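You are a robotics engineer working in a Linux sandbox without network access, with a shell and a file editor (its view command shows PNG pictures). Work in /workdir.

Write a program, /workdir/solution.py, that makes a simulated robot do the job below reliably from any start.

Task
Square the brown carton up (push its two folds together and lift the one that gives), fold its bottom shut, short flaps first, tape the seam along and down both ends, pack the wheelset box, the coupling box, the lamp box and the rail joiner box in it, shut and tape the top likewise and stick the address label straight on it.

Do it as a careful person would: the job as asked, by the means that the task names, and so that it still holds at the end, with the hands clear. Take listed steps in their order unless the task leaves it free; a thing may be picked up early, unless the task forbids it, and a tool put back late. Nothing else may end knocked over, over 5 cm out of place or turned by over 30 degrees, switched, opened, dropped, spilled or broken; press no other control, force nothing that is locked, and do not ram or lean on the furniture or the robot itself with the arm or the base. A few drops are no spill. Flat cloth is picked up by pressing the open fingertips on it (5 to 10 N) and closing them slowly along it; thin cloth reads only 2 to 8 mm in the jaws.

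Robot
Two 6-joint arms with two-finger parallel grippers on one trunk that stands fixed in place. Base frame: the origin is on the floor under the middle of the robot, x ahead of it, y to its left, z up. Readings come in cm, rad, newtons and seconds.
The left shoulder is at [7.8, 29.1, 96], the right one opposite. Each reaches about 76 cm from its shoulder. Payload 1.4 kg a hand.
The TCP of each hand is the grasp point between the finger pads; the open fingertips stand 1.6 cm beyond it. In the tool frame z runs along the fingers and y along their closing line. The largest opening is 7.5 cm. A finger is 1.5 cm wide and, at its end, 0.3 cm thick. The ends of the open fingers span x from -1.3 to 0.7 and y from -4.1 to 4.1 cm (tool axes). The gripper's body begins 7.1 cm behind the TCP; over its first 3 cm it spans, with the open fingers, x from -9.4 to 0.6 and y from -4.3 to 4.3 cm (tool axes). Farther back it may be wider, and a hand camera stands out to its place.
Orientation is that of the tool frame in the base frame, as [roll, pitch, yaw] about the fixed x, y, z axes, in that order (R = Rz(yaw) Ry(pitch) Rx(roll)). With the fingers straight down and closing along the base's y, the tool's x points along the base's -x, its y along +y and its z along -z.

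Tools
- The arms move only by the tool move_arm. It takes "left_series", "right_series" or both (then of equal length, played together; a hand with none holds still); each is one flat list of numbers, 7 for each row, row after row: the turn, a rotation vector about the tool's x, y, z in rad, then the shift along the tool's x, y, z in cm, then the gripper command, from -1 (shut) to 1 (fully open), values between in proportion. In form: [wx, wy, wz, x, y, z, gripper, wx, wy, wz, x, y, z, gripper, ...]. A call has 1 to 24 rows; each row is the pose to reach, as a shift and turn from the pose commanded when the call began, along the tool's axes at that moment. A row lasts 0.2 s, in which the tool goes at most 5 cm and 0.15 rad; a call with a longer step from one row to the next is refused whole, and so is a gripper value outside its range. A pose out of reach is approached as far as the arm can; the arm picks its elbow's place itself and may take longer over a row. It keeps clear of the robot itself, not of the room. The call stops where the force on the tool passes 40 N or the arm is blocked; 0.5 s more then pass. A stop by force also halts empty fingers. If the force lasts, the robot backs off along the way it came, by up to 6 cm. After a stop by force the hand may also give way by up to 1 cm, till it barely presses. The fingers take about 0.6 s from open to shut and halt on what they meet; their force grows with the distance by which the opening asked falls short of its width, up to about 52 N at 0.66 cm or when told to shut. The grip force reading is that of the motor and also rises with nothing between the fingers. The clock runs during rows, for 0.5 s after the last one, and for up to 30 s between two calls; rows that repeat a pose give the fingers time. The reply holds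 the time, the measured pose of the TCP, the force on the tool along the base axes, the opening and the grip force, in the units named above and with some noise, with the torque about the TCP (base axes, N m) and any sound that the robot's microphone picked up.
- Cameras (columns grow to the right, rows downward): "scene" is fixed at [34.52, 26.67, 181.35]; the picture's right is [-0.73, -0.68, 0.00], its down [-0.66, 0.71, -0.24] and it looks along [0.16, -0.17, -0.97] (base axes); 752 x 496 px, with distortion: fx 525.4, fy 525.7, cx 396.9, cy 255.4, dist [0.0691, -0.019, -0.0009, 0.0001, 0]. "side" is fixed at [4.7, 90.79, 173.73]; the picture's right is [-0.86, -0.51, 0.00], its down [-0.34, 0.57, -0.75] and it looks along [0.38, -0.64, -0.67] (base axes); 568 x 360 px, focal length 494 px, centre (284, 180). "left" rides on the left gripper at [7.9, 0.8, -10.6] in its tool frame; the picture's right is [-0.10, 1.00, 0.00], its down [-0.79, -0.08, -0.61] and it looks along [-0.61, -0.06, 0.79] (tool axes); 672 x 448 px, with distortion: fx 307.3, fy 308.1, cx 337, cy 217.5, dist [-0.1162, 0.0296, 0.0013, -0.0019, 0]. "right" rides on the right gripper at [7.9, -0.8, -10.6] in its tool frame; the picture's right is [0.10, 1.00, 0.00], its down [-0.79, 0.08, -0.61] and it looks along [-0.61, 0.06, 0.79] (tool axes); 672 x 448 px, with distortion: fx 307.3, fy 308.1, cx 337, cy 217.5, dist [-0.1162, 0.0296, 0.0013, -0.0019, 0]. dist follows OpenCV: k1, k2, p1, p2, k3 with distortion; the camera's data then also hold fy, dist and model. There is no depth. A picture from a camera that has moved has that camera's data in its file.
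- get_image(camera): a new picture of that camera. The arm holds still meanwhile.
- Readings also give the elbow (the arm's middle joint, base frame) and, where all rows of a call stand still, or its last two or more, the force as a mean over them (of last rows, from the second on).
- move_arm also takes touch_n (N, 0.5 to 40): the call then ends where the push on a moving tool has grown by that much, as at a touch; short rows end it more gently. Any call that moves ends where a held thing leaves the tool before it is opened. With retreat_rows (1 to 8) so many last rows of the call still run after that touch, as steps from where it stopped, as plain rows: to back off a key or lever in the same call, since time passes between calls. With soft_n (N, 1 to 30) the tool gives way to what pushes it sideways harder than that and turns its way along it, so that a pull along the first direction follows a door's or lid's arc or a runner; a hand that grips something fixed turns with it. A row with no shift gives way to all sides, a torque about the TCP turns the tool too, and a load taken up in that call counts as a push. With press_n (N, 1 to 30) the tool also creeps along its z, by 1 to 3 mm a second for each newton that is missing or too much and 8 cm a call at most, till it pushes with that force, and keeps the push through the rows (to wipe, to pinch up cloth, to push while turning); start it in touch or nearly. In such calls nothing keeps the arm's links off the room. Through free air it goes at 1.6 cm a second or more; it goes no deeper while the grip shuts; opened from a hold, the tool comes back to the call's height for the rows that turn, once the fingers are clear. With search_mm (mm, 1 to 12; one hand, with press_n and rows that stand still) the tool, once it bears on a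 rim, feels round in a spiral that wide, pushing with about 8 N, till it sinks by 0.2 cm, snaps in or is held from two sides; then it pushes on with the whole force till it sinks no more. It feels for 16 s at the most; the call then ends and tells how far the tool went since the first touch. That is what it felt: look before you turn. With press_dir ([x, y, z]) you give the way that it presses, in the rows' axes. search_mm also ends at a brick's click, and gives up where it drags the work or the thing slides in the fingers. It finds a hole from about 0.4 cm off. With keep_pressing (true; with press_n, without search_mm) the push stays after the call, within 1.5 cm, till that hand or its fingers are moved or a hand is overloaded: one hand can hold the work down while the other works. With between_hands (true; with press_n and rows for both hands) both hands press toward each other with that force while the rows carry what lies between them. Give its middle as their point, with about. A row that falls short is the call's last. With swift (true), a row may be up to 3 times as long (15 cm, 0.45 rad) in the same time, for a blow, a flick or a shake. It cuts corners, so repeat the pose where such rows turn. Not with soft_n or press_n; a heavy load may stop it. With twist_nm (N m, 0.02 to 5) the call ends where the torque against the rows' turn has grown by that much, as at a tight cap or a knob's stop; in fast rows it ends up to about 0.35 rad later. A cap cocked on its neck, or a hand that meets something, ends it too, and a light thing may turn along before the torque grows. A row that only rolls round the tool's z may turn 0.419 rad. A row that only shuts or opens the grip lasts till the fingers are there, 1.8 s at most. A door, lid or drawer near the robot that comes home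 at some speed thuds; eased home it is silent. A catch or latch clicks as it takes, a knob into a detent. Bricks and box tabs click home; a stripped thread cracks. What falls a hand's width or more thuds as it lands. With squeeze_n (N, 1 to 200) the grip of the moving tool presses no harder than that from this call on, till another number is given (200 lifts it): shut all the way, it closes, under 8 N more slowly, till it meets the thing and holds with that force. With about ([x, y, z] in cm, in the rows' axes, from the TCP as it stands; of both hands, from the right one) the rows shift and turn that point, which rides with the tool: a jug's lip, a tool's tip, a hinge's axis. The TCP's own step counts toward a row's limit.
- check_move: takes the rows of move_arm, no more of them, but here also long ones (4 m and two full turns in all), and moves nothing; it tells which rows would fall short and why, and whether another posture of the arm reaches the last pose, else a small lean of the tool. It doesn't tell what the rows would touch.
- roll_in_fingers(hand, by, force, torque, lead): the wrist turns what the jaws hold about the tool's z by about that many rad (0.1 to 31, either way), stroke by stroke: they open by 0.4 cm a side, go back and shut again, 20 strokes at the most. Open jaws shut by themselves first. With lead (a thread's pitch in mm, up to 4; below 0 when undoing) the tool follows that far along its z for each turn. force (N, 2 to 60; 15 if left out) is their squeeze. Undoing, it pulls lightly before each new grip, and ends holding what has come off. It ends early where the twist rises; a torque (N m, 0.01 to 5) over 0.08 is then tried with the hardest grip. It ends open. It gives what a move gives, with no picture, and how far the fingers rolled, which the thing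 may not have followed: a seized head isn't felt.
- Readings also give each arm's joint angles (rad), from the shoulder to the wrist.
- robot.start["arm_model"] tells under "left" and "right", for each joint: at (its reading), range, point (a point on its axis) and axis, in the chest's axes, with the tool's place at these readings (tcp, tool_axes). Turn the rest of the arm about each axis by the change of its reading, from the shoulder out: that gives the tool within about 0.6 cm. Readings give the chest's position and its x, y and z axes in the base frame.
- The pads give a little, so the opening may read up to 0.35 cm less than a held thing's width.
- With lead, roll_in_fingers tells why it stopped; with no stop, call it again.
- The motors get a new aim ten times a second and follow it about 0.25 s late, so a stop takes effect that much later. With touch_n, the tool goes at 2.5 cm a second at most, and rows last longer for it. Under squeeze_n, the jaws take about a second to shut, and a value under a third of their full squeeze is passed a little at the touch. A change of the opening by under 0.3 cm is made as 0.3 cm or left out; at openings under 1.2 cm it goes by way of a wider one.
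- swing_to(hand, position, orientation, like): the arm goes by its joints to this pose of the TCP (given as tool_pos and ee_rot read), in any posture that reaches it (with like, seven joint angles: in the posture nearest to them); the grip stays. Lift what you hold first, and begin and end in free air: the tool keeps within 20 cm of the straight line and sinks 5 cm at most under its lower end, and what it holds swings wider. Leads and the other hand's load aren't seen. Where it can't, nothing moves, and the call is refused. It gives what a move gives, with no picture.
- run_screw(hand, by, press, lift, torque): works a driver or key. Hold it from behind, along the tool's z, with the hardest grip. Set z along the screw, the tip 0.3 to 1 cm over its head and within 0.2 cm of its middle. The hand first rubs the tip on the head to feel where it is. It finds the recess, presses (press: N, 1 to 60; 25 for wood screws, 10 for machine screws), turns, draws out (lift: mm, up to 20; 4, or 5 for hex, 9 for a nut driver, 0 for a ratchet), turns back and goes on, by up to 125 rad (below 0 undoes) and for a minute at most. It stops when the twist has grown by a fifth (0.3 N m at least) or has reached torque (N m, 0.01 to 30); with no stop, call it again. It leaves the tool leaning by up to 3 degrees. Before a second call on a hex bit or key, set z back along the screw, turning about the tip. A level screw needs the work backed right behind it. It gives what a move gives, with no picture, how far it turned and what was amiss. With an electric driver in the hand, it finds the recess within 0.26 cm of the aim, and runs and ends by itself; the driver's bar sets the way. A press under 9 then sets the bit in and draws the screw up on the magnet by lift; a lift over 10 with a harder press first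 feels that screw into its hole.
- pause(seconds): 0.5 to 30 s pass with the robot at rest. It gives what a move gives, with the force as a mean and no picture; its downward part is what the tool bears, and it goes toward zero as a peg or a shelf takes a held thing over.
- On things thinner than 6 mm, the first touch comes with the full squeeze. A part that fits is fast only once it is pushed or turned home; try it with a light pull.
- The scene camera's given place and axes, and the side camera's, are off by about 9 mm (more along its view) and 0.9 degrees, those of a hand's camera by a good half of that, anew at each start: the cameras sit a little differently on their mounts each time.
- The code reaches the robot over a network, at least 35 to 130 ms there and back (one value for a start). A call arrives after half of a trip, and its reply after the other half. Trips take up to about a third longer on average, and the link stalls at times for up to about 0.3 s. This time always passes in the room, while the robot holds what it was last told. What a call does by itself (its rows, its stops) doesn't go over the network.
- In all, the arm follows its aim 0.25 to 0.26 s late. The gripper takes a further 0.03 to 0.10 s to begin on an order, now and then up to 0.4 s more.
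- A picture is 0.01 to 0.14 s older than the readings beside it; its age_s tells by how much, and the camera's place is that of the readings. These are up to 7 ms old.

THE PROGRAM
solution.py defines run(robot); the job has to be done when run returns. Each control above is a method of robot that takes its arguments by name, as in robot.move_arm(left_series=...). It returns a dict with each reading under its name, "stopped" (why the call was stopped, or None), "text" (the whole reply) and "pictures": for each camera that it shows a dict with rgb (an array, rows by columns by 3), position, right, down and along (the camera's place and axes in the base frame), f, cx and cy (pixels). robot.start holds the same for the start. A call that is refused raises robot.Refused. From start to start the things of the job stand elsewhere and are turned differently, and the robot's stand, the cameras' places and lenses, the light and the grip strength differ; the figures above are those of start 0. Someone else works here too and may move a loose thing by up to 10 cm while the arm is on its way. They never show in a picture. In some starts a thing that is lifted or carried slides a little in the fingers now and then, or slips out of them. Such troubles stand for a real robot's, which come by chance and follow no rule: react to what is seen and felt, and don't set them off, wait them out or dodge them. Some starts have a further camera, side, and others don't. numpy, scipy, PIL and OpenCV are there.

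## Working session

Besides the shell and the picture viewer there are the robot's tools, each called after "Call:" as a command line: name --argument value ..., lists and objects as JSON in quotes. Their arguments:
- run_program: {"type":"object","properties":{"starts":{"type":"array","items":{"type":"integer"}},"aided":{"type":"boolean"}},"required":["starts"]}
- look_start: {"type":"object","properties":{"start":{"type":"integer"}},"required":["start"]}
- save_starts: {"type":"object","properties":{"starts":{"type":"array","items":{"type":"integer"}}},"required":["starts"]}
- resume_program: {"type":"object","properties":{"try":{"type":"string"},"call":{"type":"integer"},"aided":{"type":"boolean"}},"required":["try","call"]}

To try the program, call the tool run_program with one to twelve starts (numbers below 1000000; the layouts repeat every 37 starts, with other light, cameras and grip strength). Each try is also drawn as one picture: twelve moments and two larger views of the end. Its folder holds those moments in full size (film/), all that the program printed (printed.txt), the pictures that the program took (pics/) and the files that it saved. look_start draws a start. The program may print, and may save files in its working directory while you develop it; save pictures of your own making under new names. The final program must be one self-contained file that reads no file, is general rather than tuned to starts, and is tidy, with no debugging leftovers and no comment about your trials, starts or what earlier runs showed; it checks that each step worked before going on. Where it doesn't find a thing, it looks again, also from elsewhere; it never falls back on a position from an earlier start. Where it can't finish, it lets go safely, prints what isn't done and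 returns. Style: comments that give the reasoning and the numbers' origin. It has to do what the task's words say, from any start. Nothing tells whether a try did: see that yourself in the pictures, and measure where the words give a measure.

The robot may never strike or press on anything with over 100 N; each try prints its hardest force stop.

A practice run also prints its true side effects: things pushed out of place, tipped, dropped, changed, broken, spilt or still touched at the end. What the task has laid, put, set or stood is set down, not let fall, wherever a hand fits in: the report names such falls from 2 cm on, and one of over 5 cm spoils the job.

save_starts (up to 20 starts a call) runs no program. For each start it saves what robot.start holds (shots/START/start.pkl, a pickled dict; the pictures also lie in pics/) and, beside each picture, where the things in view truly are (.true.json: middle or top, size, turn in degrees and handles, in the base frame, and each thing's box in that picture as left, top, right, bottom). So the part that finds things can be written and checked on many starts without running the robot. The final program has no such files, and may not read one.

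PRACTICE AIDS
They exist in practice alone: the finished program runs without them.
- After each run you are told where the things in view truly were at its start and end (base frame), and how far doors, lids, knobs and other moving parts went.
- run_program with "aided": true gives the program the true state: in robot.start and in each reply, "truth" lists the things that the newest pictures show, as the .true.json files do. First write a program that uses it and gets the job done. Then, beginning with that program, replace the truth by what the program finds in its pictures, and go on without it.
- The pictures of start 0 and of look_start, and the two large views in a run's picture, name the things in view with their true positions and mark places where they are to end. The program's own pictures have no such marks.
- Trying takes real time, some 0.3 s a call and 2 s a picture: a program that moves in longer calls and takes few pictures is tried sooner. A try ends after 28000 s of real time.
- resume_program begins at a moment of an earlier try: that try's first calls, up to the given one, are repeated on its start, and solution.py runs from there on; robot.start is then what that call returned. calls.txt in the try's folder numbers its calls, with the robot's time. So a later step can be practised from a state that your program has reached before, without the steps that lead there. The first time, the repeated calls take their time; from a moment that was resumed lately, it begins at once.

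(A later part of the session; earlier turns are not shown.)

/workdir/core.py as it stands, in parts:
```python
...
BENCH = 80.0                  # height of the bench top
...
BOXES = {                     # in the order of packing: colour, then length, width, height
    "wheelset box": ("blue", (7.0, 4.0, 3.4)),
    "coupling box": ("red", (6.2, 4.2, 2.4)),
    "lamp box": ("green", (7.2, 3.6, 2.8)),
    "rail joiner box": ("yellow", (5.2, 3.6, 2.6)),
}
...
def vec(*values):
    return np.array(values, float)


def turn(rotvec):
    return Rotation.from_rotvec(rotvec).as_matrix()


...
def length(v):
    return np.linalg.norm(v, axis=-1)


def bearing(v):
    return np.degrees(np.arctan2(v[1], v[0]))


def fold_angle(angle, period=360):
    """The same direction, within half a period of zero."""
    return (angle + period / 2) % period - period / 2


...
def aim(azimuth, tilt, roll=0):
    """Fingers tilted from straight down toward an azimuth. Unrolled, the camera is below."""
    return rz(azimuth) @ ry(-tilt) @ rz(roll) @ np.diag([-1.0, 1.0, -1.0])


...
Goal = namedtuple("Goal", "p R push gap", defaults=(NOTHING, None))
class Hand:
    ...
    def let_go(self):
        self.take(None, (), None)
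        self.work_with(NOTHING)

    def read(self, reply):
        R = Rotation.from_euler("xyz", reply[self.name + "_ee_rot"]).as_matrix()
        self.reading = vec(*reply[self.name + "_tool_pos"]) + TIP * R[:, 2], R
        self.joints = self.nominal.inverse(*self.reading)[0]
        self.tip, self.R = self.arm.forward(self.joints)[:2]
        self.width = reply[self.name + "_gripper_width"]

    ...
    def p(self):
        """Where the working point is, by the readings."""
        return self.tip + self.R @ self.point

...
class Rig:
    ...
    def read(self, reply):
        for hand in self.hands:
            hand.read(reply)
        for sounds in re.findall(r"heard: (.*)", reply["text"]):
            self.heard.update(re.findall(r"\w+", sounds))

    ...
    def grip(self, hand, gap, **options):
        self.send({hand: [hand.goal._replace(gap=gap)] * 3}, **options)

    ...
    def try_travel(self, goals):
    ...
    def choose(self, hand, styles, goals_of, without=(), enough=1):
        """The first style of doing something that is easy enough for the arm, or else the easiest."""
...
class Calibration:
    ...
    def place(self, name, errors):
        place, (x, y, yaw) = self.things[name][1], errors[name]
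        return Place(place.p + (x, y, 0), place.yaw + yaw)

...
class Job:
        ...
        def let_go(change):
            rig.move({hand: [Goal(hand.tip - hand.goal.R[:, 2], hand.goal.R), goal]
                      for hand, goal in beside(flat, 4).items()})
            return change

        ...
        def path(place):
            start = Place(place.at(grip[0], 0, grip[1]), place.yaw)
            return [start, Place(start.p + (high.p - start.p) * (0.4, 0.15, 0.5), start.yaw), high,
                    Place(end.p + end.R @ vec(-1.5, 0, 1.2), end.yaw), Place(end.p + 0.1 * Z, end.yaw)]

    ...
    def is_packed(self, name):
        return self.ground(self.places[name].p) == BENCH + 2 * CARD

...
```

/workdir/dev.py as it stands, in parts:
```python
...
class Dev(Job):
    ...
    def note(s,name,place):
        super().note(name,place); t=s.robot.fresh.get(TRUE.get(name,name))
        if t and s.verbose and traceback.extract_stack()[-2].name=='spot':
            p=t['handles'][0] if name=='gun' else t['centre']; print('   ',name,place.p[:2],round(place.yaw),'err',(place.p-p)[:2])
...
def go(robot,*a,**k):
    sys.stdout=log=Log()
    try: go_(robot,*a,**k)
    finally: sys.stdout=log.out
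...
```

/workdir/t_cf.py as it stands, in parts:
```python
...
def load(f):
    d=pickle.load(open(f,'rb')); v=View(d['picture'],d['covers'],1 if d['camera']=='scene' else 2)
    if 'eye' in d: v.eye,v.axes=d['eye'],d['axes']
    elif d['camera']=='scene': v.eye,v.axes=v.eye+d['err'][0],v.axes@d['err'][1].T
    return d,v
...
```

Call:
run_program --starts '[1003,1006]'

```text
start 1003: the program ran to its end; ended at 1262 s after 602 calls; force stops 0; side effects: none; picture: runs/103_start1003/film.png
truly, at the start (base frame, cm): wheelset box middle [50.0, -17.7, 83.1], turned 0.0 degrees; brown carton inside top [45.8, 16.3, 87.6], turned -83.0 degrees; coupling box middle [49.9, -27.1, 82.6], turned 2.0 degrees; lamp box middle [60.3, -17.7, 82.8], turned -2.0 degrees; rail joiner box middle [60.0, -27.1, 82.7], turned -2.0 degrees; address label middle [72.0, -22.5, 88.9], turned -90.0 degrees; brown carton front bottom flap middle [41.5, 15.8, 80.2], turned to 0.0 degrees (shut 90.0, open 0.0); brown carton left bottom flap middle [41.6, 19.1, 80.8], turned to 0.0 degrees (shut 90.0, open 0.0); brown carton back bottom flap middle [43.2, 1.4, 81.1], turned to 0.0 degrees (shut 90.0, open 0.0); brown carton right bottom flap middle [44.0, -1.8, 80.4], turned to -0.0 degrees (shut 90.0, open 0.0); brown carton left wall middle [49.4, 20.0, 80.8], turned to 2.0 degrees (shut 90.0, open 0.0); brown carton back wall middle [51.4, 2.4, 81.1], turned to 178.0 degrees (shut 90.0, open 0.0); brown carton right wall middle [51.8, -0.9, 80.4], turned to 2.0 degrees (shut 90.0, open 0.0); brown carton left top flap middle [57.2, 20.9, 80.8], turned to 0.0 degrees (shut 90.0, open 0.0); brown carton front top flap middle [58.0, 17.7, 80.2], turned to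 0.0 degrees (shut 90.0, open 0.0); brown carton back top flap middle [59.6, 3.3, 81.1], turned to 0.0 degrees (shut 90.0, open 0.0)
truly, at the end (base frame, cm): brown carton middle [55.2, 11.2, 84.7], turned -112.0 degrees; wheelset box middle [53.1, 16.9, 82.4], turned 67.0 degrees; brown carton inside top [48.3, 14.0, 80.8], turned -112.0 degrees; coupling box middle [49.3, 8.2, 81.9], turned 69.0 degrees; lamp box middle [48.1, 19.1, 82.1], turned 68.0 degrees; rail joiner box middle [44.3, 10.0, 82.0], turned 67.0 degrees; address label middle [45.7, 14.5, 89.5], turned -22.0 degrees; red tape gun middle [56.4, 38.7, 82.9], turned -10.0 degrees; ballast bowl middle [3.0, 82.0, 83.4], turned -90.0 degrees; brown carton left wall middle [52.2, 23.9, 84.7], turned to 89.8 degrees (shut 90.0, open 0.0); brown carton left top flap middle [50.9, 20.4, 88.9], turned to 89.9 degrees (shut 90.0, open 0.0); brown carton back wall middle [41.4, 16.7, 84.7], turned to 90.2 degrees (shut 90.0, open 0.0); brown carton back top flap middle [44.8, 15.3, 89.3], turned to 90.2 degrees (shut 90.0, open 0.0)
truly, parts that move: brown carton front bottom flap turns from 90 (shut) to 0 (open) degrees: 0 at the start, -4.3 to 90.3 on the way, 90 at the end; brown carton left bottom flap turns from 90 (shut) to 0 (open) degrees: 0 at the start, -1.3 to 137.5 on the way, 89.7 at the end; brown carton back bottom flap turns from 90 (shut) to 0 (open) degrees: 0 at the start, -0.6 to 90.3 on the way, 90 at the end; brown carton right bottom flap turns from 90 (shut) to 0 (open) degrees: -0 at the start, -0 to 135 on the way, 89.7 at the end; brown carton left wall turns from 90 (shut) to 0 (open) degrees: 2 at the start, 2 to 135 on the way, 89.8 at the end; brown carton back wall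 turns from 90 (shut) to 0 (open) degrees: 178 at the start, 45 to 178 on the way, 90.2 at the end; brown carton right wall turns from 90 (shut) to 0 (open) degrees: 2 at the start, 2 to 90.4 on the way, 89.8 at the end; brown carton left top flap turns from 90 (shut) to 0 (open) degrees: 0 at the start, 0 to 129.8 on the way, 89.9 at the end
The carton is packed, taped and labelled.

start 1006: the program ran to its end; ended at 1273 s after 611 calls; force stops 0; side effects: none; picture: runs/103_start1006/film.png
truly, at the start (base frame, cm): wheelset box middle [51.7, -17.9, 83.1], turned 0.0 degrees; brown carton inside top [48.6, 21.8, 87.6], turned -105.0 degrees; coupling box middle [51.6, -27.3, 82.6], turned 2.0 degrees; lamp box middle [62.0, -17.9, 82.8], turned -2.0 degrees; rail joiner box middle [61.7, -27.3, 82.7], turned -2.0 degrees; address label middle [73.7, -22.6, 88.9], turned -90.0 degrees; brown carton back bottom flap middle [40.7, 9.0, 81.1], turned to 0.0 degrees (shut 90.0, open 0.0); brown carton right bottom flap middle [40.2, 5.7, 80.4], turned to -0.0 degrees (shut 90.0, open 0.0); brown carton front bottom flap middle [44.5, 22.9, 80.2], turned to 0.0 degrees (shut 90.0, open 0.0); brown carton back wall middle [48.7, 6.8, 81.1], turned to 178.0 degrees (shut 90.0, open 0.0); brown carton right wall middle [47.8, 3.6, 80.4], turned to 2.0 degrees (shut 90.0, open 0.0); brown carton left bottom flap middle [45.7, 26.0, 80.8], turned to 0.0 degrees (shut 90.0, open 0.0); brown carton left wall middle [53.3, 23.9, 80.8], turned to 2.0 degrees (shut 90.0, open 0.0); brown carton right top flap middle [55.4, 1.6, 80.4], turned to -0.0 degrees (shut 90.0, open 0.0); brown carton back top flap middle [56.6, 4.7, 81.1], turned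 to 0.0 degrees (shut 90.0, open 0.0); brown carton front top flap middle [60.4, 18.6, 80.2], turned to 0.0 degrees (shut 90.0, open 0.0)
truly, at the end (base frame, cm): brown carton middle [55.3, 11.0, 84.7], turned -111.0 degrees; wheelset box middle [53.1, 16.5, 82.4], turned 70.0 degrees; brown carton inside top [48.4, 13.7, 80.8], turned -111.0 degrees; coupling box middle [49.5, 7.5, 81.9], turned 70.0 degrees; lamp box middle [48.0, 18.8, 82.1], turned 69.0 degrees; rail joiner box middle [44.8, 9.3, 82.0], turned 71.0 degrees; address label middle [45.9, 14.4, 89.5], turned -21.0 degrees; red tape gun middle [55.8, 42.1, 82.9], turned -2.0 degrees; ballast bowl middle [3.0, 82.0, 83.4], turned -90.0 degrees; brown carton left wall middle [52.2, 23.7, 84.7], turned to 89.8 degrees (shut 90.0, open 0.0); brown carton left top flap middle [50.9, 20.2, 88.9], turned to 89.9 degrees (shut 90.0, open 0.0); brown carton back wall middle [41.4, 16.3, 84.7], turned to 90.2 degrees (shut 90.0, open 0.0); brown carton back top flap middle [44.9, 15.0, 89.3], turned to 90.2 degrees (shut 90.0, open 0.0)
truly, parts that move: brown carton back bottom flap turns from 90 (shut) to 0 (open) degrees: 0 at the start, -0.6 to 90.3 on the way, 90 at the end; brown carton right bottom flap turns from 90 (shut) to 0 (open) degrees: -0 at the start, -0.8 to 135.3 on the way, 89.7 at the end; brown carton front bottom flap turns from 90 (shut) to 0 (open) degrees: 0 at the start, -0.2 to 90.3 on the way, 90 at the end; brown carton back wall turns from 90 (shut) to 0 (open) degrees: 178 at the start, 45 to 178 on the way, 90.2 at the end; brown carton right wall turns from 90 (shut) to 0 (open) degrees: 2 at the start, 2 to 135 on the way, 89.8 at the end; brown carton left bottom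 flap turns from 90 (shut) to 0 (open) degrees: 0 at the start, 0 to 136.7 on the way, 89.7 at the end; brown carton left wall turns from 90 (shut) to 0 (open) degrees: 2 at the start, 2 to 135 on the way, 89.8 at the end; brown carton right top flap turns from 90 (shut) to 0 (open) degrees: -0 at the start, -0.5 to 135.7 on the way, 89.9 at the end
The carton is packed, taped and labelled.
```

```bash
cd /workdir && grep -c " ok " d1.txt; grep -v " ok " d1.txt | cut -c1-260; cat > x10.py <<'EOF'
"experiment: every box is let go on its side at the hand-over; two are then wrongly believed to lie flat"
from dev import *
class Tip(Dev):
    def set_box_down(s,hand,goal,place,play):
        s.tipped=getattr(s,'tipped',set()); name=hand.holds; rig=s.rig
        if hand is not s.right or name in s.tipped: return super().set_box_down(hand,goal,place,play)
        s.tipped.add(name); p=vec(*goal.p[:2],BENCH+4.6)
        ways=[turn(place.R@X*np.radians(a))@aim(place.yaw,t) for a in(-72,72,-64,64) for t in(10,25,40)]
        R=rig.choose(hand,ways,lambda R:[Goal(p,R,gap=6),Goal(p+4*Z-4*R[:,2],R,gap=6)],without=('board',),enough=.4)
        if not rig.try_travel({hand:Goal(p+3*Z,R,gap=0)}):
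            print('## cannot tip',name); return super().set_box_down(hand,goal,place,play)
        rig.go(hand,Goal(p,R,gap=0),step=1); hand.let_go(); s.note(name,place)
        rig.grip(hand,6); rig.go(hand,Goal(p-5*R[:,2],R),step=1)
    def spot(s,view,name,*a):
        r=super().spot(view,name,*a)
        if name in getattr(s,'tipped',()):
            print('## seen',name,r,s.sizes[name],'true z',s.robot.T[name]['centre'][2])
            if name in('lamp box','coupling box') and not s.is_packed(name): s.sizes[name]=BOXES[name][1]
        return r
    def grasp_box(s,hand,name,goal):
        super().grasp_box(hand,name,goal); print('## grasped',hand.name,name,hand.width,s.sizes[name])
EOF
cat > solution.py <<'EOF'
import sys; sys.path.insert(0,'/workdir')
import dev, x10
def run(robot): dev.go(robot,x10.Tip)
EOF
```

```text
100
```

Call:
run_program --starts '[3,20]' --aided true

```text
start 3: the program ran to its end; ended at 1796 s after 817 calls; force stops 0; side effects: none; picture: runs/104_start3/film.png
truly, at the start (base frame, cm): brown carton middle [44.9, 33.0, 80.2], turned -79.0 degrees; wheelset box middle [70.1, -20.5, 83.1], turned 165.0 degrees; brown carton inside top [41.0, 32.2, 87.6], turned -79.0 degrees; coupling box middle [72.7, -11.5, 82.6], turned 167.0 degrees; lamp box middle [60.2, -17.8, 82.8], turned 163.0 degrees; rail joiner box middle [62.9, -8.8, 82.7], turned 163.0 degrees; address label middle [50.1, -10.1, 88.9], turned 75.0 degrees; label feeder middle [47.6, -9.4, 85.1], turned 75.0 degrees; brown carton back bottom flap middle [39.6, 17.1, 81.1], turned to 0.0 degrees (shut 90.0, open 0.0); brown carton front bottom flap middle [36.8, 31.3, 80.2], turned to 0.0 degrees (shut 90.0, open 0.0); spares board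 middle [60.8, -13.0, 80.7], turned 75.0 degrees; brown carton left bottom flap middle [36.5, 34.6, 80.8], turned to 0.0 degrees (shut 90.0, open 0.0); brown carton back wall middle [47.7, 18.7, 81.1], turned to 178.0 degrees (shut 90.0, open 0.0); brown carton left wall middle [44.2, 36.2, 80.8], turned to 2.0 degrees (shut 90.0, open 0.0); brown carton back top flap middle [55.8, 20.4, 81.1], turned to 0.0 degrees (shut 90.0, open 0.0); brown carton front top flap middle [53.0, 34.6, 80.2], turned to 0.0 degrees (shut 90.0, open 0.0)
truly, at the end (base frame, cm): brown carton middle [54.2, 25.5, 84.7], turned -86.0 degrees; wheelset box middle [50.3, 30.9, 82.4], turned 94.0 degrees; brown carton inside top [46.8, 25.0, 80.8], turned -86.0 degrees; coupling box middle [50.9, 20.4, 81.9], turned -87.0 degrees; lamp box middle [44.8, 29.5, 82.1], turned -87.0 degrees; rail joiner box middle [45.4, 19.7, 82.0], turned -85.0 degrees; address label middle [44.2, 24.8, 89.5], turned 5.0 degrees; brown carton left wall middle [46.1, 35.7, 84.7], turned to 89.8 degrees (shut 90.0, open 0.0); brown carton left top flap middle [46.4, 32.0, 88.9], turned to 89.9 degrees (shut 90.0, open 0.0); red tape gun middle [52.2, 53.8, 82.9], turned -2.0 degrees; brown carton back top flap middle [43.1, 24.8, 89.3], turned to 90.3 degrees (shut 90.0, open 0.0); brown carton left bottom flap middle [46.4, 32.0, 80.5], turned to 89.7 degrees (shut 90.0, open 0.0); brown carton back wall middle [39.4, 24.5, 84.7], turned to 90.2 degrees (shut 90.0, open 0.0); brown carton front top flap middle [50.5, 25.3, 89.3], turned to 90.2 degrees (shut 90.0, open 0.0); brown carton back bottom flap middle [43.1, 24.8, 80.2], turned to 90.0 degrees (shut 90.0, open 0.0); brown carton front bottom flap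 middle [50.5, 25.3, 80.2], turned to 90.0 degrees (shut 90.0, open 0.0)
truly, parts that move: brown carton back bottom flap turns from 90 (shut) to 0 (open) degrees: 0 at the start, -0.2 to 90.3 on the way, 90 at the end; brown carton front bottom flap turns from 90 (shut) to 0 (open) degrees: 0 at the start, -2 to 90.3 on the way, 90 at the end; brown carton left bottom flap turns from 90 (shut) to 0 (open) degrees: 0 at the start, -1 to 135.8 on the way, 89.7 at the end; brown carton back wall turns from 90 (shut) to 0 (open) degrees: 178 at the start, 45 to 178 on the way, 90.2 at the end; brown carton left wall turns from 90 (shut) to 0 (open) degrees: 2 at the start, 2 to 135 on the way, 89.8 at the end; brown carton back top flap turns from 90 (shut) to 0 (open) degrees: 0 at the start, -2.2 to 90.3 on the way, 90.3 at the end; brown carton front top flap turns from 90 (shut) to 0 (open) degrees: 0 at the start, -0.4 to 90.3 on the way, 90.2 at the end; brown carton left top flap turns from 90 (shut) to 0 (open) degrees: 0 at the start, 0 to 129.8 on the way, 89.9 at the end
[8] ## grasped right wheelset box 4.21 (7.0, 4.0, 3.4)
[8] ## seen wheelset box True (7.0, 4.0, 3.4) true z 81.7
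[8] ## grasped left wheelset box 3.9 (7.0, 4.0, 3.4)
[8] ## seen wheelset box True (7.0, 4.0, 3.4) true z 82.4
[9] ## drew 342 coupling box [ 72.7 -11.2] -14 -> [ 70.7 -16.9] -19 ease 0.2
[9] ## grasped right coupling box 4.34 (6.2, 4.2, 2.4)
[9] a move was stopped: stopped in row 24 (right hand): the held thing left the tool.
[9] a move was stopped: stopped in row 1 (right hand): the held thing left the tool;.
[9] ## drew 370 coupling box [62.   9.2] -51 -> [60.3  8.1] -60 ease -6.0
[9] ## drew 385 coupling box [60.3  8.1] -60 -> [50.4  2.5] -23 ease 0.9
[9] ## grasped right coupling box 4.11 (6.2, 4.2, 2.4)
[9] the right hand can't reach [33.  8. 90.].
[9] ## seen coupling box True (6.2, 4.2, 2.4) true z 84.1
[9] ## grasped left coupling box 4.11 (6.2, 4.2, 2.4)
[9] ## seen coupling box True (6.2, 4.2, 2.4) true z 81.9
[10] ## drew 437 lamp box [ 60.2 -17.7] -18 -> [ 60.2 -17.6] -18 ease 0.1
[10] ## drew 450 lamp box [ 60.2 -17.6] -18 -> [ 60.3 -17.7] -19 ease 0.2
[10] ## drew 463 lamp box [ 60.3 -17.7] -19 -> [ 60.3 -17.7] -19 ease 0.2
[10] a move was stopped: stopped in row 4 (right hand): the held thing left the tool;.
[10] ## drew 487 lamp box [ 60.  -17.5] 11 -> [ 59.5 -20.1] 4 ease 0.5
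[10] ## grasped right lamp box 3.54 (7.2, 3.6, 2.8)
[10] ## seen lamp box True (7.2, 3.6, 2.8) true z 81.4
[10] ## grasped left lamp box 3.51 (7.2, 3.6, 2.8)
[10] ## seen lamp box True (7.2, 3.6, 2.8) true z 82.1
[11] ## drew 533 rail joiner box [63.1 -8.6] -18 -> [ 63.1 -17.4] -25 ease -0.2
[11] ## drew 548 rail joiner box [ 63.1 -17.4] -25 -> [ 61.6 -18.6] -26 ease 0.5
[11] ## grasped right rail joiner box 3.59 (5.2, 3.6, 2.6)
[11] ## seen rail joiner box True (5.2, 3.6, 2.6) true z 81.3
[11] ## grasped left rail joiner box 3.56 (5.2, 3.6, 2.6)
[11] ## seen rail joiner box True (5.2, 3.6, 2.6) true z 82.0
[16] ## label 784 (([ 0.3, -0.5]), (-0.5)) true (([ 0. , -0.3,  0.6]), 0.9, 14)
[16] ## label 817 (([ 0.2, -0.4]), (1.1)) true (([ 0. , -0.2, -0.1]), 0.9, 0)
[16] end call 817 t 1794.7 real 1872 s

start 20: the program ran to its end; ended at 1354 s after 617 calls; force stops 0; side effects: none; picture: runs/104_start20/film.png
truly, at the start (base frame, cm): brown carton middle [45.2, 13.0, 80.2], turned -92.0 degrees; wheelset box middle [46.0, -22.9, 83.1], turned -3.0 degrees; brown carton inside top [41.2, 13.1, 87.6], turned -92.0 degrees; coupling box middle [45.4, -32.3, 82.6], turned -1.0 degrees; lamp box middle [56.3, -23.4, 82.8], turned -5.0 degrees; rail joiner box middle [55.5, -32.8, 82.7], turned -5.0 degrees; address label middle [67.7, -28.8, 88.9], turned -93.0 degrees; brown carton left bottom flap middle [37.4, 16.5, 80.8], turned to 0.0 degrees (shut 90.0, open 0.0); brown carton front bottom flap middle [36.9, 13.3, 80.2], turned to 0.0 degrees (shut 90.0, open 0.0); brown carton left wall middle [45.3, 16.2, 80.8], turned to 2.0 degrees (shut 90.0, open 0.0); red tape gun middle [51.0, 36.2, 82.9], turned 4.0 degrees; brown carton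 left top flap middle [53.1, 16.0, 80.8], turned to 0.0 degrees (shut 90.0, open 0.0); brown carton front top flap middle [53.4, 12.7, 80.2], turned to 0.0 degrees (shut 90.0, open 0.0); brown carton back bottom flap middle [36.4, -1.2, 81.1], turned to 0.0 degrees (shut 90.0, open 0.0); brown carton back wall middle [44.6, -1.5, 81.1], turned to 178.0 degrees (shut 90.0, open 0.0); brown carton right bottom flap middle [36.7, -4.5, 80.4], turned to -0.0 degrees (shut 90.0, open 0.0)
truly, at the end (base frame, cm): brown carton middle [52.9, 11.3, 84.7], turned -111.0 degrees; wheelset box middle [50.9, 17.1, 82.4], turned 69.0 degrees; brown carton inside top [46.0, 14.0, 80.8], turned -111.0 degrees; coupling box middle [47.5, 8.4, 81.9], turned -109.0 degrees; lamp box middle [45.6, 19.1, 82.1], turned 69.0 degrees; rail joiner box middle [42.3, 10.4, 82.0], turned -110.0 degrees; address label middle [43.6, 15.1, 89.5], turned -22.0 degrees; red tape gun middle [51.2, 36.7, 82.9], turned 6.0 degrees; brown carton left wall middle [49.9, 24.0, 84.7], turned to 89.9 degrees (shut 90.0, open 0.0); brown carton left top flap middle [48.6, 20.5, 88.9], turned to 89.9 degrees (shut 90.0, open 0.0); ballast bowl middle [-2.0, 77.0, 83.4], turned -90.0 degrees; brown carton back wall middle [39.1, 16.7, 84.7], turned to 90.1 degrees (shut 90.0, open 0.0); brown carton back top flap middle [42.5, 15.4, 89.3], turned to 90.2 degrees (shut 90.0, open 0.0); spares board middle [56.8, -28.2, 80.7], turned -93.0 degrees; brown carton left bottom flap middle [48.6, 20.5, 80.5], turned to 89.7 degrees (shut 90.0, open 0.0)
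truly, parts that move: brown carton left bottom flap turns from 90 (shut) to 0 (open) degrees: 0 at the start, 0 to 136.9 on the way, 89.7 at the end; brown carton front bottom flap turns from 90 (shut) to 0 (open) degrees: 0 at the start, -0.5 to 90.3 on the way, 90 at the end; brown carton left wall turns from 90 (shut) to 0 (open) degrees: 2 at the start, 2 to 135 on the way, 89.9 at the end; brown carton left top flap turns from 90 (shut) to 0 (open) degrees: 0 at the start, 0 to 129.8 on the way, 89.9 at the end; brown carton front top flap turns from 90 (shut) to 0 (open) degrees: 0 at the start, -0.1 to 90.3 on the way, 90.2 at the end; brown carton back bottom flap turns from 90 (shut) to 0 (open) degrees: 0 at the start, -0.2 to 90.3 on the way, 90 at the end; brown carton back wall turns from 90 (shut) to 0 (open) degrees: 178 at the start, 45 to 178 on the way, 90.1 at the end; brown carton right bottom flap turns from 90 (shut) to 0 (open) degrees: -0 at the start, -1.3 to 136 on the way, 89.7 at the end
[8] ## grasped right wheelset box 3.92 (7.0, 4.0, 3.4)
[8] ## seen wheelset box True (7.0, 4.0, 3.4) true z 81.7
[8] ## grasped left wheelset box 3.92 (7.0, 4.0, 3.4)
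[8] ## seen wheelset box True (7.0, 4.0, 3.4) true z 82.4
[9] ## grasped right coupling box 4.11 (6.2, 4.2, 2.4)
[9] ## seen coupling box True (6.2, 4.2, 2.4) true z 81.2
[9] ## grasped left coupling box 4.11 (6.2, 4.2, 2.4)
[9] ## seen coupling box True (6.2, 4.2, 2.4) true z 81.9
[10] ## grasped right lamp box 3.51 (7.2, 3.6, 2.8)
[10] ## seen lamp box True (7.2, 3.6, 2.8) true z 81.4
[10] ## grasped left lamp box 3.51 (7.2, 3.6, 2.8)
[10] ## seen lamp box True (7.2, 3.6, 2.8) true z 82.1
[11] ## grasped right rail joiner box 3.55 (5.2, 3.6, 2.6)
[11] ## seen rail joiner box True (5.2, 3.6, 2.6) true z 81.3
[11] ## grasped left rail joiner box 3.55 (5.2, 3.6, 2.6)
[11] ## seen rail joiner box True (5.2, 3.6, 2.6) true z 82.0
[16] ## label 584 (([ 0.1, -0.2]), (-0.6)) true (([ 0.2, -0.1,  0.5]), -0.6, 2)
[16] ## label 617 (([ 0.1, -0.3]), (-0.6)) true (([ 0.1, -0.1, -0.1]), -0.6, 0)
[16] end call 617 t 1352.8 real 1514 s
```

```bash
cd /workdir && cp core.py solution.py; grep -c " ok " d1.txt; grep -v " ok " d1.txt | cut -c1-260
```

```text
100
```

```bash
cd /workdir && sed -n '/^\[9\]/,/^\[12\]/p' runs/104_start3/log.txt | cut -c1-200; cat tr.py; python3 tr.py 425 470 104_start3 2>&1 | cut -c1-220
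```

```text
[9] call 331 t738 pack the coupling box
    coupling box [ 70.7 -16.9] -19 err [-0.   0.2]
## drew 342 coupling box [ 72.7 -11.2] -14 -> [ 70.7 -16.9] -19 ease 0.2
## grasped right coupling box 4.34 (6.2, 4.2, 2.4)
   !! 348 ['heard: thud', 'stopped in row 24 (right hand): the held thing left the tool; the commanded pose is now the measured one']
Once more, since a move was stopped: stopped in row 24 (right hand): the held thing left the tool.
   snag at call 348
   !! 349 ['stopped in row 1 (right hand): the held thing left the tool; the commanded pose is now the measured one']
Once more, since a move was stopped: stopped in row 1 (right hand): the held thing left the tool;.
   snag at call 349
    355 true [45.9 29.8 84.7] -15 s0 n1 f0 l0 r0 tilt 0 | err [0.  0.1] -1 s-0 n+1 f-0 l+0 r+0
    coupling box [62.   9.2] -51 err [0.2 0.2]
   find_box coupling box calls 1 err [0.2 0.2]
    coupling box [62.   9.2] -51 err [0.2 0.2]
    coupling box [60.3  8.1] -60 err [0.1 0.4]
## drew 370 coupling box [62.   9.2] -51 -> [60.3  8.1] -60 ease -6.0
    coupling box [60.3  8.1] -60 err [0.1 0.4]
    coupling box [50.4  2.5] -23 err [0.1 0.2]
## drew 385 coupling box [60.3  8.1] -60 -> [50.4  2.5] -23 ease 0.9
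## grasped right coupling box 4.11 (6.2, 4.2, 2.4)
Once more, since the right hand can't reach [33.  8. 90.].
   snag at call 395
## seen coupling box True (6.2, 4.2, 2.4) true z 84.1
   find_box coupling box calls 1 err [ 0.6 -1.4]
## grasped left coupling box 4.11 (6.2, 4.2, 2.4)
    coupling box [48.2 24.1] 73 err [0.1 0.1]
## seen coupling box True (6.2, 4.2, 2.4) true z 81.9
   find_box coupling box calls 2 err [0.1 0.1]
    423 true [45.9 29.8 84.7] -15 s0 n1 f-0 l0 r-1 tilt 0 | err [0.1 0.1] -1
[10] call 424 t950 pack the lamp box
    lamp box [ 60.3 -17.6] -18 err [0.1 0.2]
    lamp box [ 60.2 -17.6] -18 err [0.  0.2]
## drew 437 lamp box [ 60.2 -17.7] -18 -> [ 60.2 -17.6] -18 ease 0.1
    lamp box [ 60.3 -17.6] -18 err [0.1 0.2]
    lamp box [ 60.3 -17.7] -19 err [0.1 0.3]
## drew 450 lamp box [ 60.2 -17.6] -18 -> [ 60.3 -17.7] -19 ease 0.2
    lamp box [ 60.3 -17.7] -19 err [0.1 0.3]
    lamp box [ 60.3 -17.7] -19 err [0.1 0.3]
## drew 463 lamp box [ 60.3 -17.7] -19 -> [ 60.3 -17.7] -19 ease 0.2
   !! 468 ['stopped in row 4 (right hand): the held thing left the tool; the commanded pose is now the measured one']
Once more, since a move was stopped: stopped in row 4 (right hand): the held thing left the tool;.
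   snag at call 468
    474 true [45.9 29.8 84.7] -15 s0 n1 f-0 l0 r-1 tilt 0 | err [0.1 0.1] -1 s-0 n+1 f+0 l+0 r+1
    lamp box [ 60.  -17.5] 11 err [-0.1  0.3]
   find_box lamp box calls 1 err [-0.1  0.3]
    lamp box [ 59.5 -20.1] 4 err [0.1 0.2]
## drew 487 lamp box [ 60.  -17.5] 11 -> [ 59.5 -20.1] 4 ease 0.5
## grasped right lamp box 3.54 (7.2, 3.6, 2.8)
    lamp box [43.1  5.5] 39 err [0.1 0.2]
## seen lamp box True (7.2, 3.6, 2.8) true z 81.4
## grasped left lamp box 3.51 (7.2, 3.6, 2.8)
    lamp box [45.4 34.5] 75 err [ 0.2 -0.1]
## seen lamp box True (7.2, 3.6, 2.8) true z 82.1
   find_box lamp box calls 2 err [ 0.2 -0.1]
    521 true [45.8 29.8 84.7] -15 s0 n1 f-0 l0 r-1 tilt 0 | err [0.  0.1] 0
[11] call 522 t1155 pack the rail joiner box
    rail joiner box [ 63.1 -17.4] -25 err [-0.1  0.3]
## drew 533 rail joiner box [63.1 -8.6] -18 -> [ 63.1 -17.4] -25 ease -0.2
    rail joiner box [ 63.1 -17.4] -25 err [-0.1  0.3]
    rail joiner box [ 61.6 -18.6] -26 err [-0.1  0.2]
## drew 548 rail joiner box [ 63.1 -17.4] -25 -> [ 61.6 -18.6] -26 ease 0.5
## grasped right rail joiner box 3.59 (5.2, 3.6, 2.6)
    rail joiner box [40.5  7.4] 19 err [0.  0.2]
## seen rail joiner box True (5.2, 3.6, 2.6) true z 81.3
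## grasped left rail joiner box 3.56 (5.2, 3.6, 2.6)
    rail joiner box [42.7 25.6] 76 err [0.1 0.4]
## seen rail joiner box True (5.2, 3.6, 2.6) true z 82.0
   find_box rail joiner box calls 2 err [0.1 0.4]
    581 true [45.8 29.8 84.7] -15 s0 n1 f-0 l0 r-1 tilt 0 | err [0.  0.1] 0
[12] call 582 t1274 fold the short flaps of the top
"tr.py FIRST LAST [run] : the trace of a try; positions in the frame of the carton as the program believed it"
import sys,glob,pickle; from dev import *
d=sorted(glob.glob('runs/'+(sys.argv[3] if len(sys.argv)>3 else '')+'*'))[-1]; a,b=int(sys.argv[1]),int(sys.argv[2]); f=open(d+'/trace.pkl','rb')
fm=lambda v,k=1:'('+','.join('%.*f'%(k,x) for x in v)+')'
while True:
    try: r=pickle.load(f)
    except EOFError: break
    if not a<=r['n']<=b: continue
    c=r['carton']; P=c.place if c else Place(NOTHING,0); out=[]
    for k,h in r['hands'].items():
        g=h['goal']
        if g is not None: out.append(f"{k.upper()}{fm(P.local(h['p']))} e{fm((h['p']-g.p)@P.R)} r{fm(np.degrees(rotvec(h['R']@g.R.T))@P.R,0)} F{fm(h['F']@P.R,0)}"+(' w%.2f'%h['w'] if h['w']>.1 else ''))
    t=true_carton(r['T'],c or Carton(P,True,False))
    if t: t,tilt=t; out.append('| '+fm(P.local(t.place.p))+' y%.0f s%.0f n%.0f f%.0f l%.0f r%.0f'%(t.place.yaw-P.yaw,*t[3:8])+(' tilt%.0f'%tilt if tilt>1.5 else ''))
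    print(r['n'],r['by'],*out,*[f'{k}{v}' for k,v in r['heard'].items()])
425 try_travel:558 R(26.7,-42.1,1.8) e(-0.1,0.2,0.1) r(0,0,-0) F(-3,-1,-0) | (-0.1,-0.1,-0.1) y1 s0 n1 fnan l0 rnan
427 try_travel:558 R(6.7,-86.4,15.1) e(0.1,-0.1,-0.1) r(-0,0,0) F(1,-1,-0) | (-0.1,-0.2,-0.1) y1 s0 n1 f-0 l0 r-1
429 try_travel:558 R(26.8,-42.2,1.9) e(0.0,-0.0,0.1) r(0,-0,-0) F(-1,-1,-0) | (-0.1,-0.1,-0.1) y1 s0 n1 fnan l0 rnan
430 feel:533 R(26.7,-42.1,0.8) e(-0.0,0.0,0.1) r(0,-0,-0) F(-1,1,-0) | (-0.1,-0.1,-0.1) y1 s0 n1 fnan l0 rnan
431 feel:537 R(26.8,-42.1,0.4) e(0.0,0.1,0.1) r(0,-0,-0) F(0,0,1) | (-0.1,-0.1,-0.1) y1 s0 n1 fnan l0 rnan
432 feel:537 R(26.8,-42.1,-0.0) e(0.0,0.0,0.0) r(0,-0,-0) F(-3,-1,1) | (-0.1,-0.1,-0.1) y1 s0 n1 fnan l0 rnan
433 feel:537 R(27.0,-42.0,-0.1) e(0.2,0.2,0.4) r(1,-1,-0) F(0,0,3) | (-0.1,-0.1,-0.1) y1 s0 n1 fnan l0 rnan
434 feel:540 R(26.9,-41.9,-0.3) e(0.1,0.3,-0.0) r(1,0,-0) F(3,1,6) | (-0.1,-0.1,-0.1) y1 s0 n1 fnan l0 rnan
435 draw_box:2599 R(27.5,-45.1,1.5) e(0.0,0.1,-0.2) r(0,0,-0) F(-1,-0,-0) | (-0.1,-0.1,-0.1) y1 s0 n1 fnan l0 rnan
436 try_travel:558 R(6.8,-86.3,15.2) e(0.2,0.1,0.0) r(-0,-0,0) F(-2,0,-0) | (-0.1,-0.2,-0.1) y1 s0 n1 f-0 l0 r-1
438 try_travel:558 R(26.7,-42.2,1.8) e(-0.0,0.0,0.1) r(0,0,-0) F(-2,-2,-1) | (-0.1,-0.1,-0.1) y1 s0 n1 fnan l0 rnan
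440 try_travel:558 R(6.6,-86.4,15.3) e(0.0,-0.1,0.0) r(-0,-0,0) F(1,-0,0) | (-0.1,-0.2,-0.1) y1 s0 n1 f-0 l0 r-1
442 try_travel:558 R(26.7,-42.2,1.6) e(-0.1,-0.0,-0.1) r(0,0,-0) F(-2,-1,-0) | (-0.1,-0.1,-0.1) y1 s0 n1 fnan l0 rnan
443 feel:533 R(26.8,-42.1,0.8) e(0.0,0.0,0.1) r(0,0,-0) F(-0,-1,0) | (-0.1,-0.1,-0.1) y1 s0 n1 fnan l0 rnan
444 feel:537 R(26.8,-42.1,0.4) e(-0.0,0.0,0.0) r(0,0,-0) F(2,2,1) | (-0.1,-0.1,-0.1) y1 s0 n1 fnan l0 rnan
445 feel:537 R(26.8,-42.1,-0.0) e(0.0,0.1,0.1) r(0,0,-0) F(0,-0,1) | (-0.1,-0.1,-0.1) y1 s0 n1 fnan l0 rnan
446 feel:537 R(27.0,-41.9,-0.1) e(0.3,0.2,0.3) r(1,-0,-0) F(1,-0,3) | (-0.1,-0.1,-0.1) y1 s0 n1 fnan l0 rnan
447 feel:540 R(26.9,-41.9,-0.2) e(0.1,0.3,-0.0) r(1,-0,-0) F(3,1,5) | (-0.1,-0.1,-0.1) y1 s0 n1 fnan l0 rnan
448 draw_box:2599 R(27.5,-45.0,1.5) e(0.0,0.0,-0.2) r(-0,0,-0) F(-1,-2,-0) | (-0.1,-0.1,-0.1) y1 s0 n1 fnan l0 rnan
449 try_travel:558 R(6.7,-86.4,15.2) e(0.1,-0.0,-0.0) r(-0,0,0) F(0,0,-1) | (-0.1,-0.2,-0.1) y1 s0 n1 f-0 l0 r-1
451 try_travel:558 R(26.7,-42.3,1.8) e(-0.1,0.0,0.0) r(0,0,-0) F(1,-1,0) | (-0.1,-0.1,-0.1) y1 s0 n1 fnan l0 rnan
453 try_travel:558 R(6.7,-86.3,15.2) e(0.0,0.0,0.0) r(-0,-0,0) F(-1,0,-1) | (-0.1,-0.2,-0.1) y1 s0 n1 f-0 l0 r-1
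455 try_travel:558 R(26.8,-42.2,1.7) e(0.0,0.1,-0.0) r(-0,0,-0) F(-2,-1,-0) | (-0.1,-0.1,-0.1) y1 s0 n1 fnan l0 rnan
456 feel:533 R(26.8,-42.2,0.8) e(0.0,0.1,0.1) r(-0,0,-0) F(-0,1,0) | (-0.1,-0.1,-0.1) y1 s0 n1 fnan l0 rnan
457 feel:537 R(26.8,-42.2,0.3) e(-0.0,0.1,0.0) r(-0,0,-0) F(1,0,1) | (-0.1,-0.1,-0.1) y1 s0 n1 fnan l0 rnan
458 feel:537 R(26.9,-42.2,0.0) e(0.1,0.1,0.1) r(0,-0,-0) F(2,1,3) | (-0.1,-0.1,-0.1) y1 s0 n1 fnan l0 rnan
459 feel:537 R(27.0,-42.1,-0.1) e(0.2,0.2,0.3) r(0,-1,-0) F(-3,-2,4) | (-0.1,-0.1,-0.1) y1 s0 n1 fnan l0 rnan
460 feel:540 R(26.9,-42.0,-0.3) e(0.1,0.3,-0.0) r(1,0,-0) F(1,-1,3) | (-0.1,-0.1,-0.1) y1 s0 n1 fnan l0 rnan
461 draw_box:2599 R(26.5,-45.2,1.6) e(-0.0,0.0,-0.2) r(0,-0,-0) F(0,-1,-2) | (-0.1,-0.1,-0.1) y1 s0 n1 fnan l0 rnan
462 try_travel:558 R(6.7,-86.4,15.2) e(0.1,-0.0,-0.0) r(-0,-0,-0) F(2,-0,1) | (-0.1,-0.2,-0.1) y1 s0 n1 f-0 l0 r-1
464 try_travel:558 R(26.6,-42.0,2.8) e(0.0,0.0,0.1) r(0,0,0) F(-0,-0,-0) w7.46 | (-0.1,-0.1,-0.1) y1 s0 n1 fnan l0 rnan
466 grasp_box:2492 R(26.7,-41.9,-1.8) e(0.1,0.1,0.1) r(0,-0,0) F(-0,0,0) w7.46 | (-0.1,-0.1,-0.1) y1 s0 n1 fnan l0 rnan
467 grasp_box:2493 R(26.7,-41.9,-1.9) e(0.1,0.1,-0.1) r(0,-0,-0) F(0,1,-1) w3.56 | (-0.1,-0.1,-0.1) y1 s0 n1 fnan l0 rnan
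468 grasp_box:2509 R(26.8,-41.9,2.3) e(0.1,0.1,-0.4) r(0,0,-0) F(1,1,1) w1.85 | (-0.1,-0.1,-0.1) y1 s0 n1 fnan l0 rnan
469 clear_hands:1405 L(-23.0,19.6,15.3) e(0.0,-0.0,0.0) r(0,0,0) F(-0,-0,-0) w5.41 R(26.7,-42.0,2.1) e(-0.1,-0.0,-0.1) r(-0,0,0) F(1,1,-1) | (-0.1,-0.1,-0.1) y1 s0 n1 fnan l0 rnan
470 clear_hands:1422 L(-23.9,17.8,20.6) e(0.0,-0.0,-0.1) r(0,-0,0) F(0,-1,-2) w5.41 | (-0.1,-0.1,-0.1) y1 s0 n1 fnan l0 rnan
```

```bash
cd /workdir && cat > t_draw.py <<'EOF'
"all draws in the aided runs: tilt, roll, direction, asked and got"
import sys,glob,pickle,re; from dev import *
for d in sorted(glob.glob('runs/09[4-9]_*')+glob.glob('runs/10*')):
    if not os.path.exists(d+'/log.txt') or '## drew' not in open(d+'/log.txt').read(): continue
    f=open(d+'/trace.pkl','rb'); R=[]
    while True:
        try: R.append(pickle.load(f))
        except EOFError: break
    L={int(m[0]):m[1:] for m in re.findall(r'## drew (\d+) ([a-z ]+) \[(.*?)\] (\S+) -> \[(.*?)\]',open(d+'/log.txt').read())}
    for a,b in zip(R,R[1:]):
        if a['by'].startswith('feel') and b['by'].startswith('draw_box'):
            n=min((k for k in L if k>=b['n']),default=None)
            if n is None or n>b['n']+4: continue
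            h,g=a['hands']['r'],b['hands']['r']; way=(g['p']-h['p'])[:2]; z=h['R'][:,2]
            got=np.fromstring(L[n][3],sep=' ')-np.fromstring(L[n][1],sep=' ')
            print(d[5:],n,L[n][0][:5],'at',h['p'][:2],'tilt %.0f az %.0f xz %.2f'%(np.degrees(np.arccos(-z[2])),bearing(z),h['R'][2,0]),'way %.1f dir-az %.0f'%(length(way),fold_angle(bearing(np.r_[way,0])-bearing(z),360)),'got %.1f'%(got@way/length(way)),'F',h['F'])
EOF
python3 t_draw.py
```

```text
094_start3 419 wheel at [ 75.1 -17.7] tilt 58 az -2 xz 0.00 way 6.0 dir-az -168 got 0.6 F [3.3 0.6 4.4]
094_start3 430 wheel at [ 74.6 -18.4] tilt 58 az 10 xz -0.00 way 3.1 dir-az -178 got 1.2 F [-4.1 -0.2  6.9]
094_start3 441 wheel at [ 73.2 -18.1] tilt 52 az 10 xz -0.00 way 2.9 dir-az 161 got 0.0 F [-0.9 -0.4  5.4]
094_start3 488 coupl at [ 72.6 -10.9] tilt 53 az 16 xz -0.00 way 6.0 dir-az -125 got 0.1 F [ 0.5 -0.3  5.3]
094_start3 499 coupl at [ 72.6 -10.9] tilt 52 az 16 xz -0.00 way 9.0 dir-az -125 got 0.0 F [2.5 1.  4. ]
094_start3 510 coupl at [ 72.7 -11. ] tilt 52 az 16 xz 0.00 way 9.0 dir-az -125 got 0.0 F [1.3 0.2 5.3]
094_start3 529 coupl at [ 72.8 -10.9] tilt 52 az 16 xz -0.00 way 8.9 dir-az -126 got -0.1 F [ 0.2 -0.7  3.9]
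094_start3 540 coupl at [ 72.7 -10.9] tilt 52 az 16 xz -0.00 way 9.0 dir-az -125 got 0.1 F [1.1 0.7 6.2]
094_start3 552 coupl at [ 72.8 -10.9] tilt 52 az 15 xz -0.00 way 9.1 dir-az -125 got 0.0 F [-0.9  1.1  4.3]
094_start3 570 coupl at [ 72.7 -11. ] tilt 52 az 16 xz 0.00 way 8.9 dir-az -125 got -0.0 F [ 3.4 -0.1  5.5]
094_start3 582 coupl at [ 72.8 -11. ] tilt 52 az 16 xz -0.00 way 9.0 dir-az -126 got 0.0 F [1.  0.3 4.9]
094_start3 594 coupl at [ 72.8 -11. ] tilt 53 az 16 xz -0.00 way 8.9 dir-az -126 got 0.0 F [2.  0.5 4.3]
094_start3 612 coupl at [ 72.8 -10.9] tilt 52 az 16 xz 0.00 way 9.0 dir-az -125 got 0.0 F [-3.4  0.3  5.5]
094_start3 623 coupl at [ 72.8 -10.9] tilt 52 az 16 xz -0.00 way 8.9 dir-az -125 got 0.0 F [3.6 0.9 4.6]
094_start3 635 coupl at [ 72.9 -11. ] tilt 52 az 16 xz -0.00 way 9.0 dir-az -126 got -0.0 F [3.6 1.  4.8]
094_start3 654 coupl at [ 73.  -11.1] tilt 52 az 15 xz -0.00 way 6.0 dir-az -126 got 0.0 F [0.  0.2 5. ]
094_start3 665 coupl at [ 72.9 -11. ] tilt 52 az 16 xz 0.00 way 6.1 dir-az -125 got -0.0 F [0.5 0.2 6. ]
094_start3 676 coupl at [ 72.9 -11. ] tilt 52 az 16 xz 0.00 way 9.0 dir-az -125 got 0.0 F [-2.   0.1  3.7]
094_start3 695 coupl at [ 72.9 -11. ] tilt 52 az 16 xz -0.00 way 6.1 dir-az -125 got 0.0 F [2.  0.6 3.9]
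094_start3 707 coupl at [ 72.9 -11. ] tilt 52 az 16 xz 0.01 way 6.1 dir-az -125 got 0.0 F [-1.3 -0.2  5.1]
094_start3 719 coupl at [ 73. -11.] tilt 53 az 16 xz 0.00 way 6.1 dir-az -125 got -0.0 F [4.2 1.  5.2]
094_start3 738 coupl at [ 73.  -11.1] tilt 52 az 16 xz -0.00 way 6.0 dir-az -125 got 0.0 F [1.8 0.6 4. ]
094_start3 750 coupl at [ 73.  -11.1] tilt 53 az 16 xz -0.00 way 6.0 dir-az -125 got -0.0 F [2.5 0.6 5.8]
094_start3 762 coupl at [ 73.1 -11.1] tilt 52 az 16 xz 0.00 way 6.0 dir-az -126 got 0.0 F [1.5 0.3 4.8]
094_start9 321 coupl at [ 70.6 -16. ] tilt 45 az 13 xz -0.01 way 6.1 dir-az -123 got 5.3 F [-1.1 -0.7  3.8]
094_start9 335 coupl at [ 68.8 -21. ] tilt 36 az 9 xz -0.00 way 3.1 dir-az -143 got 2.1 F [1.7 1.5 4.9]
094_start9 418 rail  at [ 60.4 -13.4] tilt 25 az 41 xz 0.00 way 2.8 dir-az 151 got 2.2 F [-2.7  1.1  3.9]
096_start3 377 coupl at [ 70.8 -10.5] tilt 44 az 4 xz -0.00 way 6.0 dir-az -114 got 6.1 F [-1.9  0.2  3.7]
098_start3 349 coupl at [ 70.8 -10.4] tilt 44 az 4 xz 0.00 way 5.9 dir-az -115 got 6.0 F [2.4 1.3 4.1]
098_start3 360 coupl at [ 70.7 -16.5] tilt 44 az 11 xz -0.00 way 3.0 dir-az -163 got 2.7 F [2.5 0.5 4. ]
098_start3 410 lamp  at [ 60.4 -17.6] tilt 25 az 15 xz -0.02 way 3.2 dir-az -108 got -0.1 F [1.4 0.  7.9]
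098_start3 423 lamp  at [ 60.4 -17.6] tilt 25 az 14 xz -0.01 way 3.2 dir-az -105 got 0.0 F [-0.6 -0.7  5. ]
098_start3 437 lamp  at [ 60.6 -17.5] tilt 25 az 14 xz -0.01 way 3.3 dir-az -109 got -0.0 F [0.7 0.7 4.1]
098_start3 515 rail  at [61.5 -7.6] tilt 25 az 9 xz 0.00 way 8.9 dir-az -98 got 8.7 F [0.7 0.1 7.3]
098_start3 529 rail  at [ 63.1 -17.4] tilt 25 az 13 xz -0.00 way 2.9 dir-az -162 got 1.8 F [-4.   0.3  5.8]
098_start99 407 coupl at [47.6 11.8] tilt 36 az 45 xz -0.00 way 6.1 dir-az -158 got 6.0 F [1.4 2.  4.7]
104_start3 342 coupl at [ 70.9 -10.4] tilt 45 az 4 xz -0.00 way 6.1 dir-az -115 got 6.0 F [0.9 0.1 5.9]
104_start3 370 coupl at [61.1 10.7] tilt 45 az 35 xz -0.00 way 12.2 dir-az 175 got 2.0 F [4.8 3.4 4.2]
104_start3 385 coupl at [60.6  7.9] tilt 45 az 23 xz -0.00 way 12.2 dir-az -173 got 11.4 F [-1.5 -0.5  3.3]
104_start3 437 lamp  at [ 60.5 -17.7] tilt 25 az 14 xz -0.01 way 3.3 dir-az -108 got -0.1 F [ 2.8 -0.2  5.9]
104_start3 450 lamp  at [ 60.6 -17.7] tilt 25 az 14 xz -0.01 way 3.2 dir-az -108 got 0.1 F [3.1 0.4 5.3]
104_start3 463 lamp  at [ 60.5 -17.8] tilt 25 az 15 xz -0.02 way 3.2 dir-az -126 got 0.0 F [ 0.2 -1.3  3.5]
104_start3 487 lamp  at [ 59.9 -17.1] tilt 25 az 14 xz 0.01 way 3.0 dir-az -123 got 2.6 F [-1.1  0.   6.8]
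104_start3 533 rail  at [61.5 -7.8] tilt 25 az 9 xz -0.00 way 9.0 dir-az -97 got 8.8 F [-1.9 -0.2  5.5]
104_start3 548 rail  at [ 63.3 -17.6] tilt 25 az 12 xz 0.00 way 3.1 dir-az -161 got 1.9 F [0.1 0.1 5.2]
```

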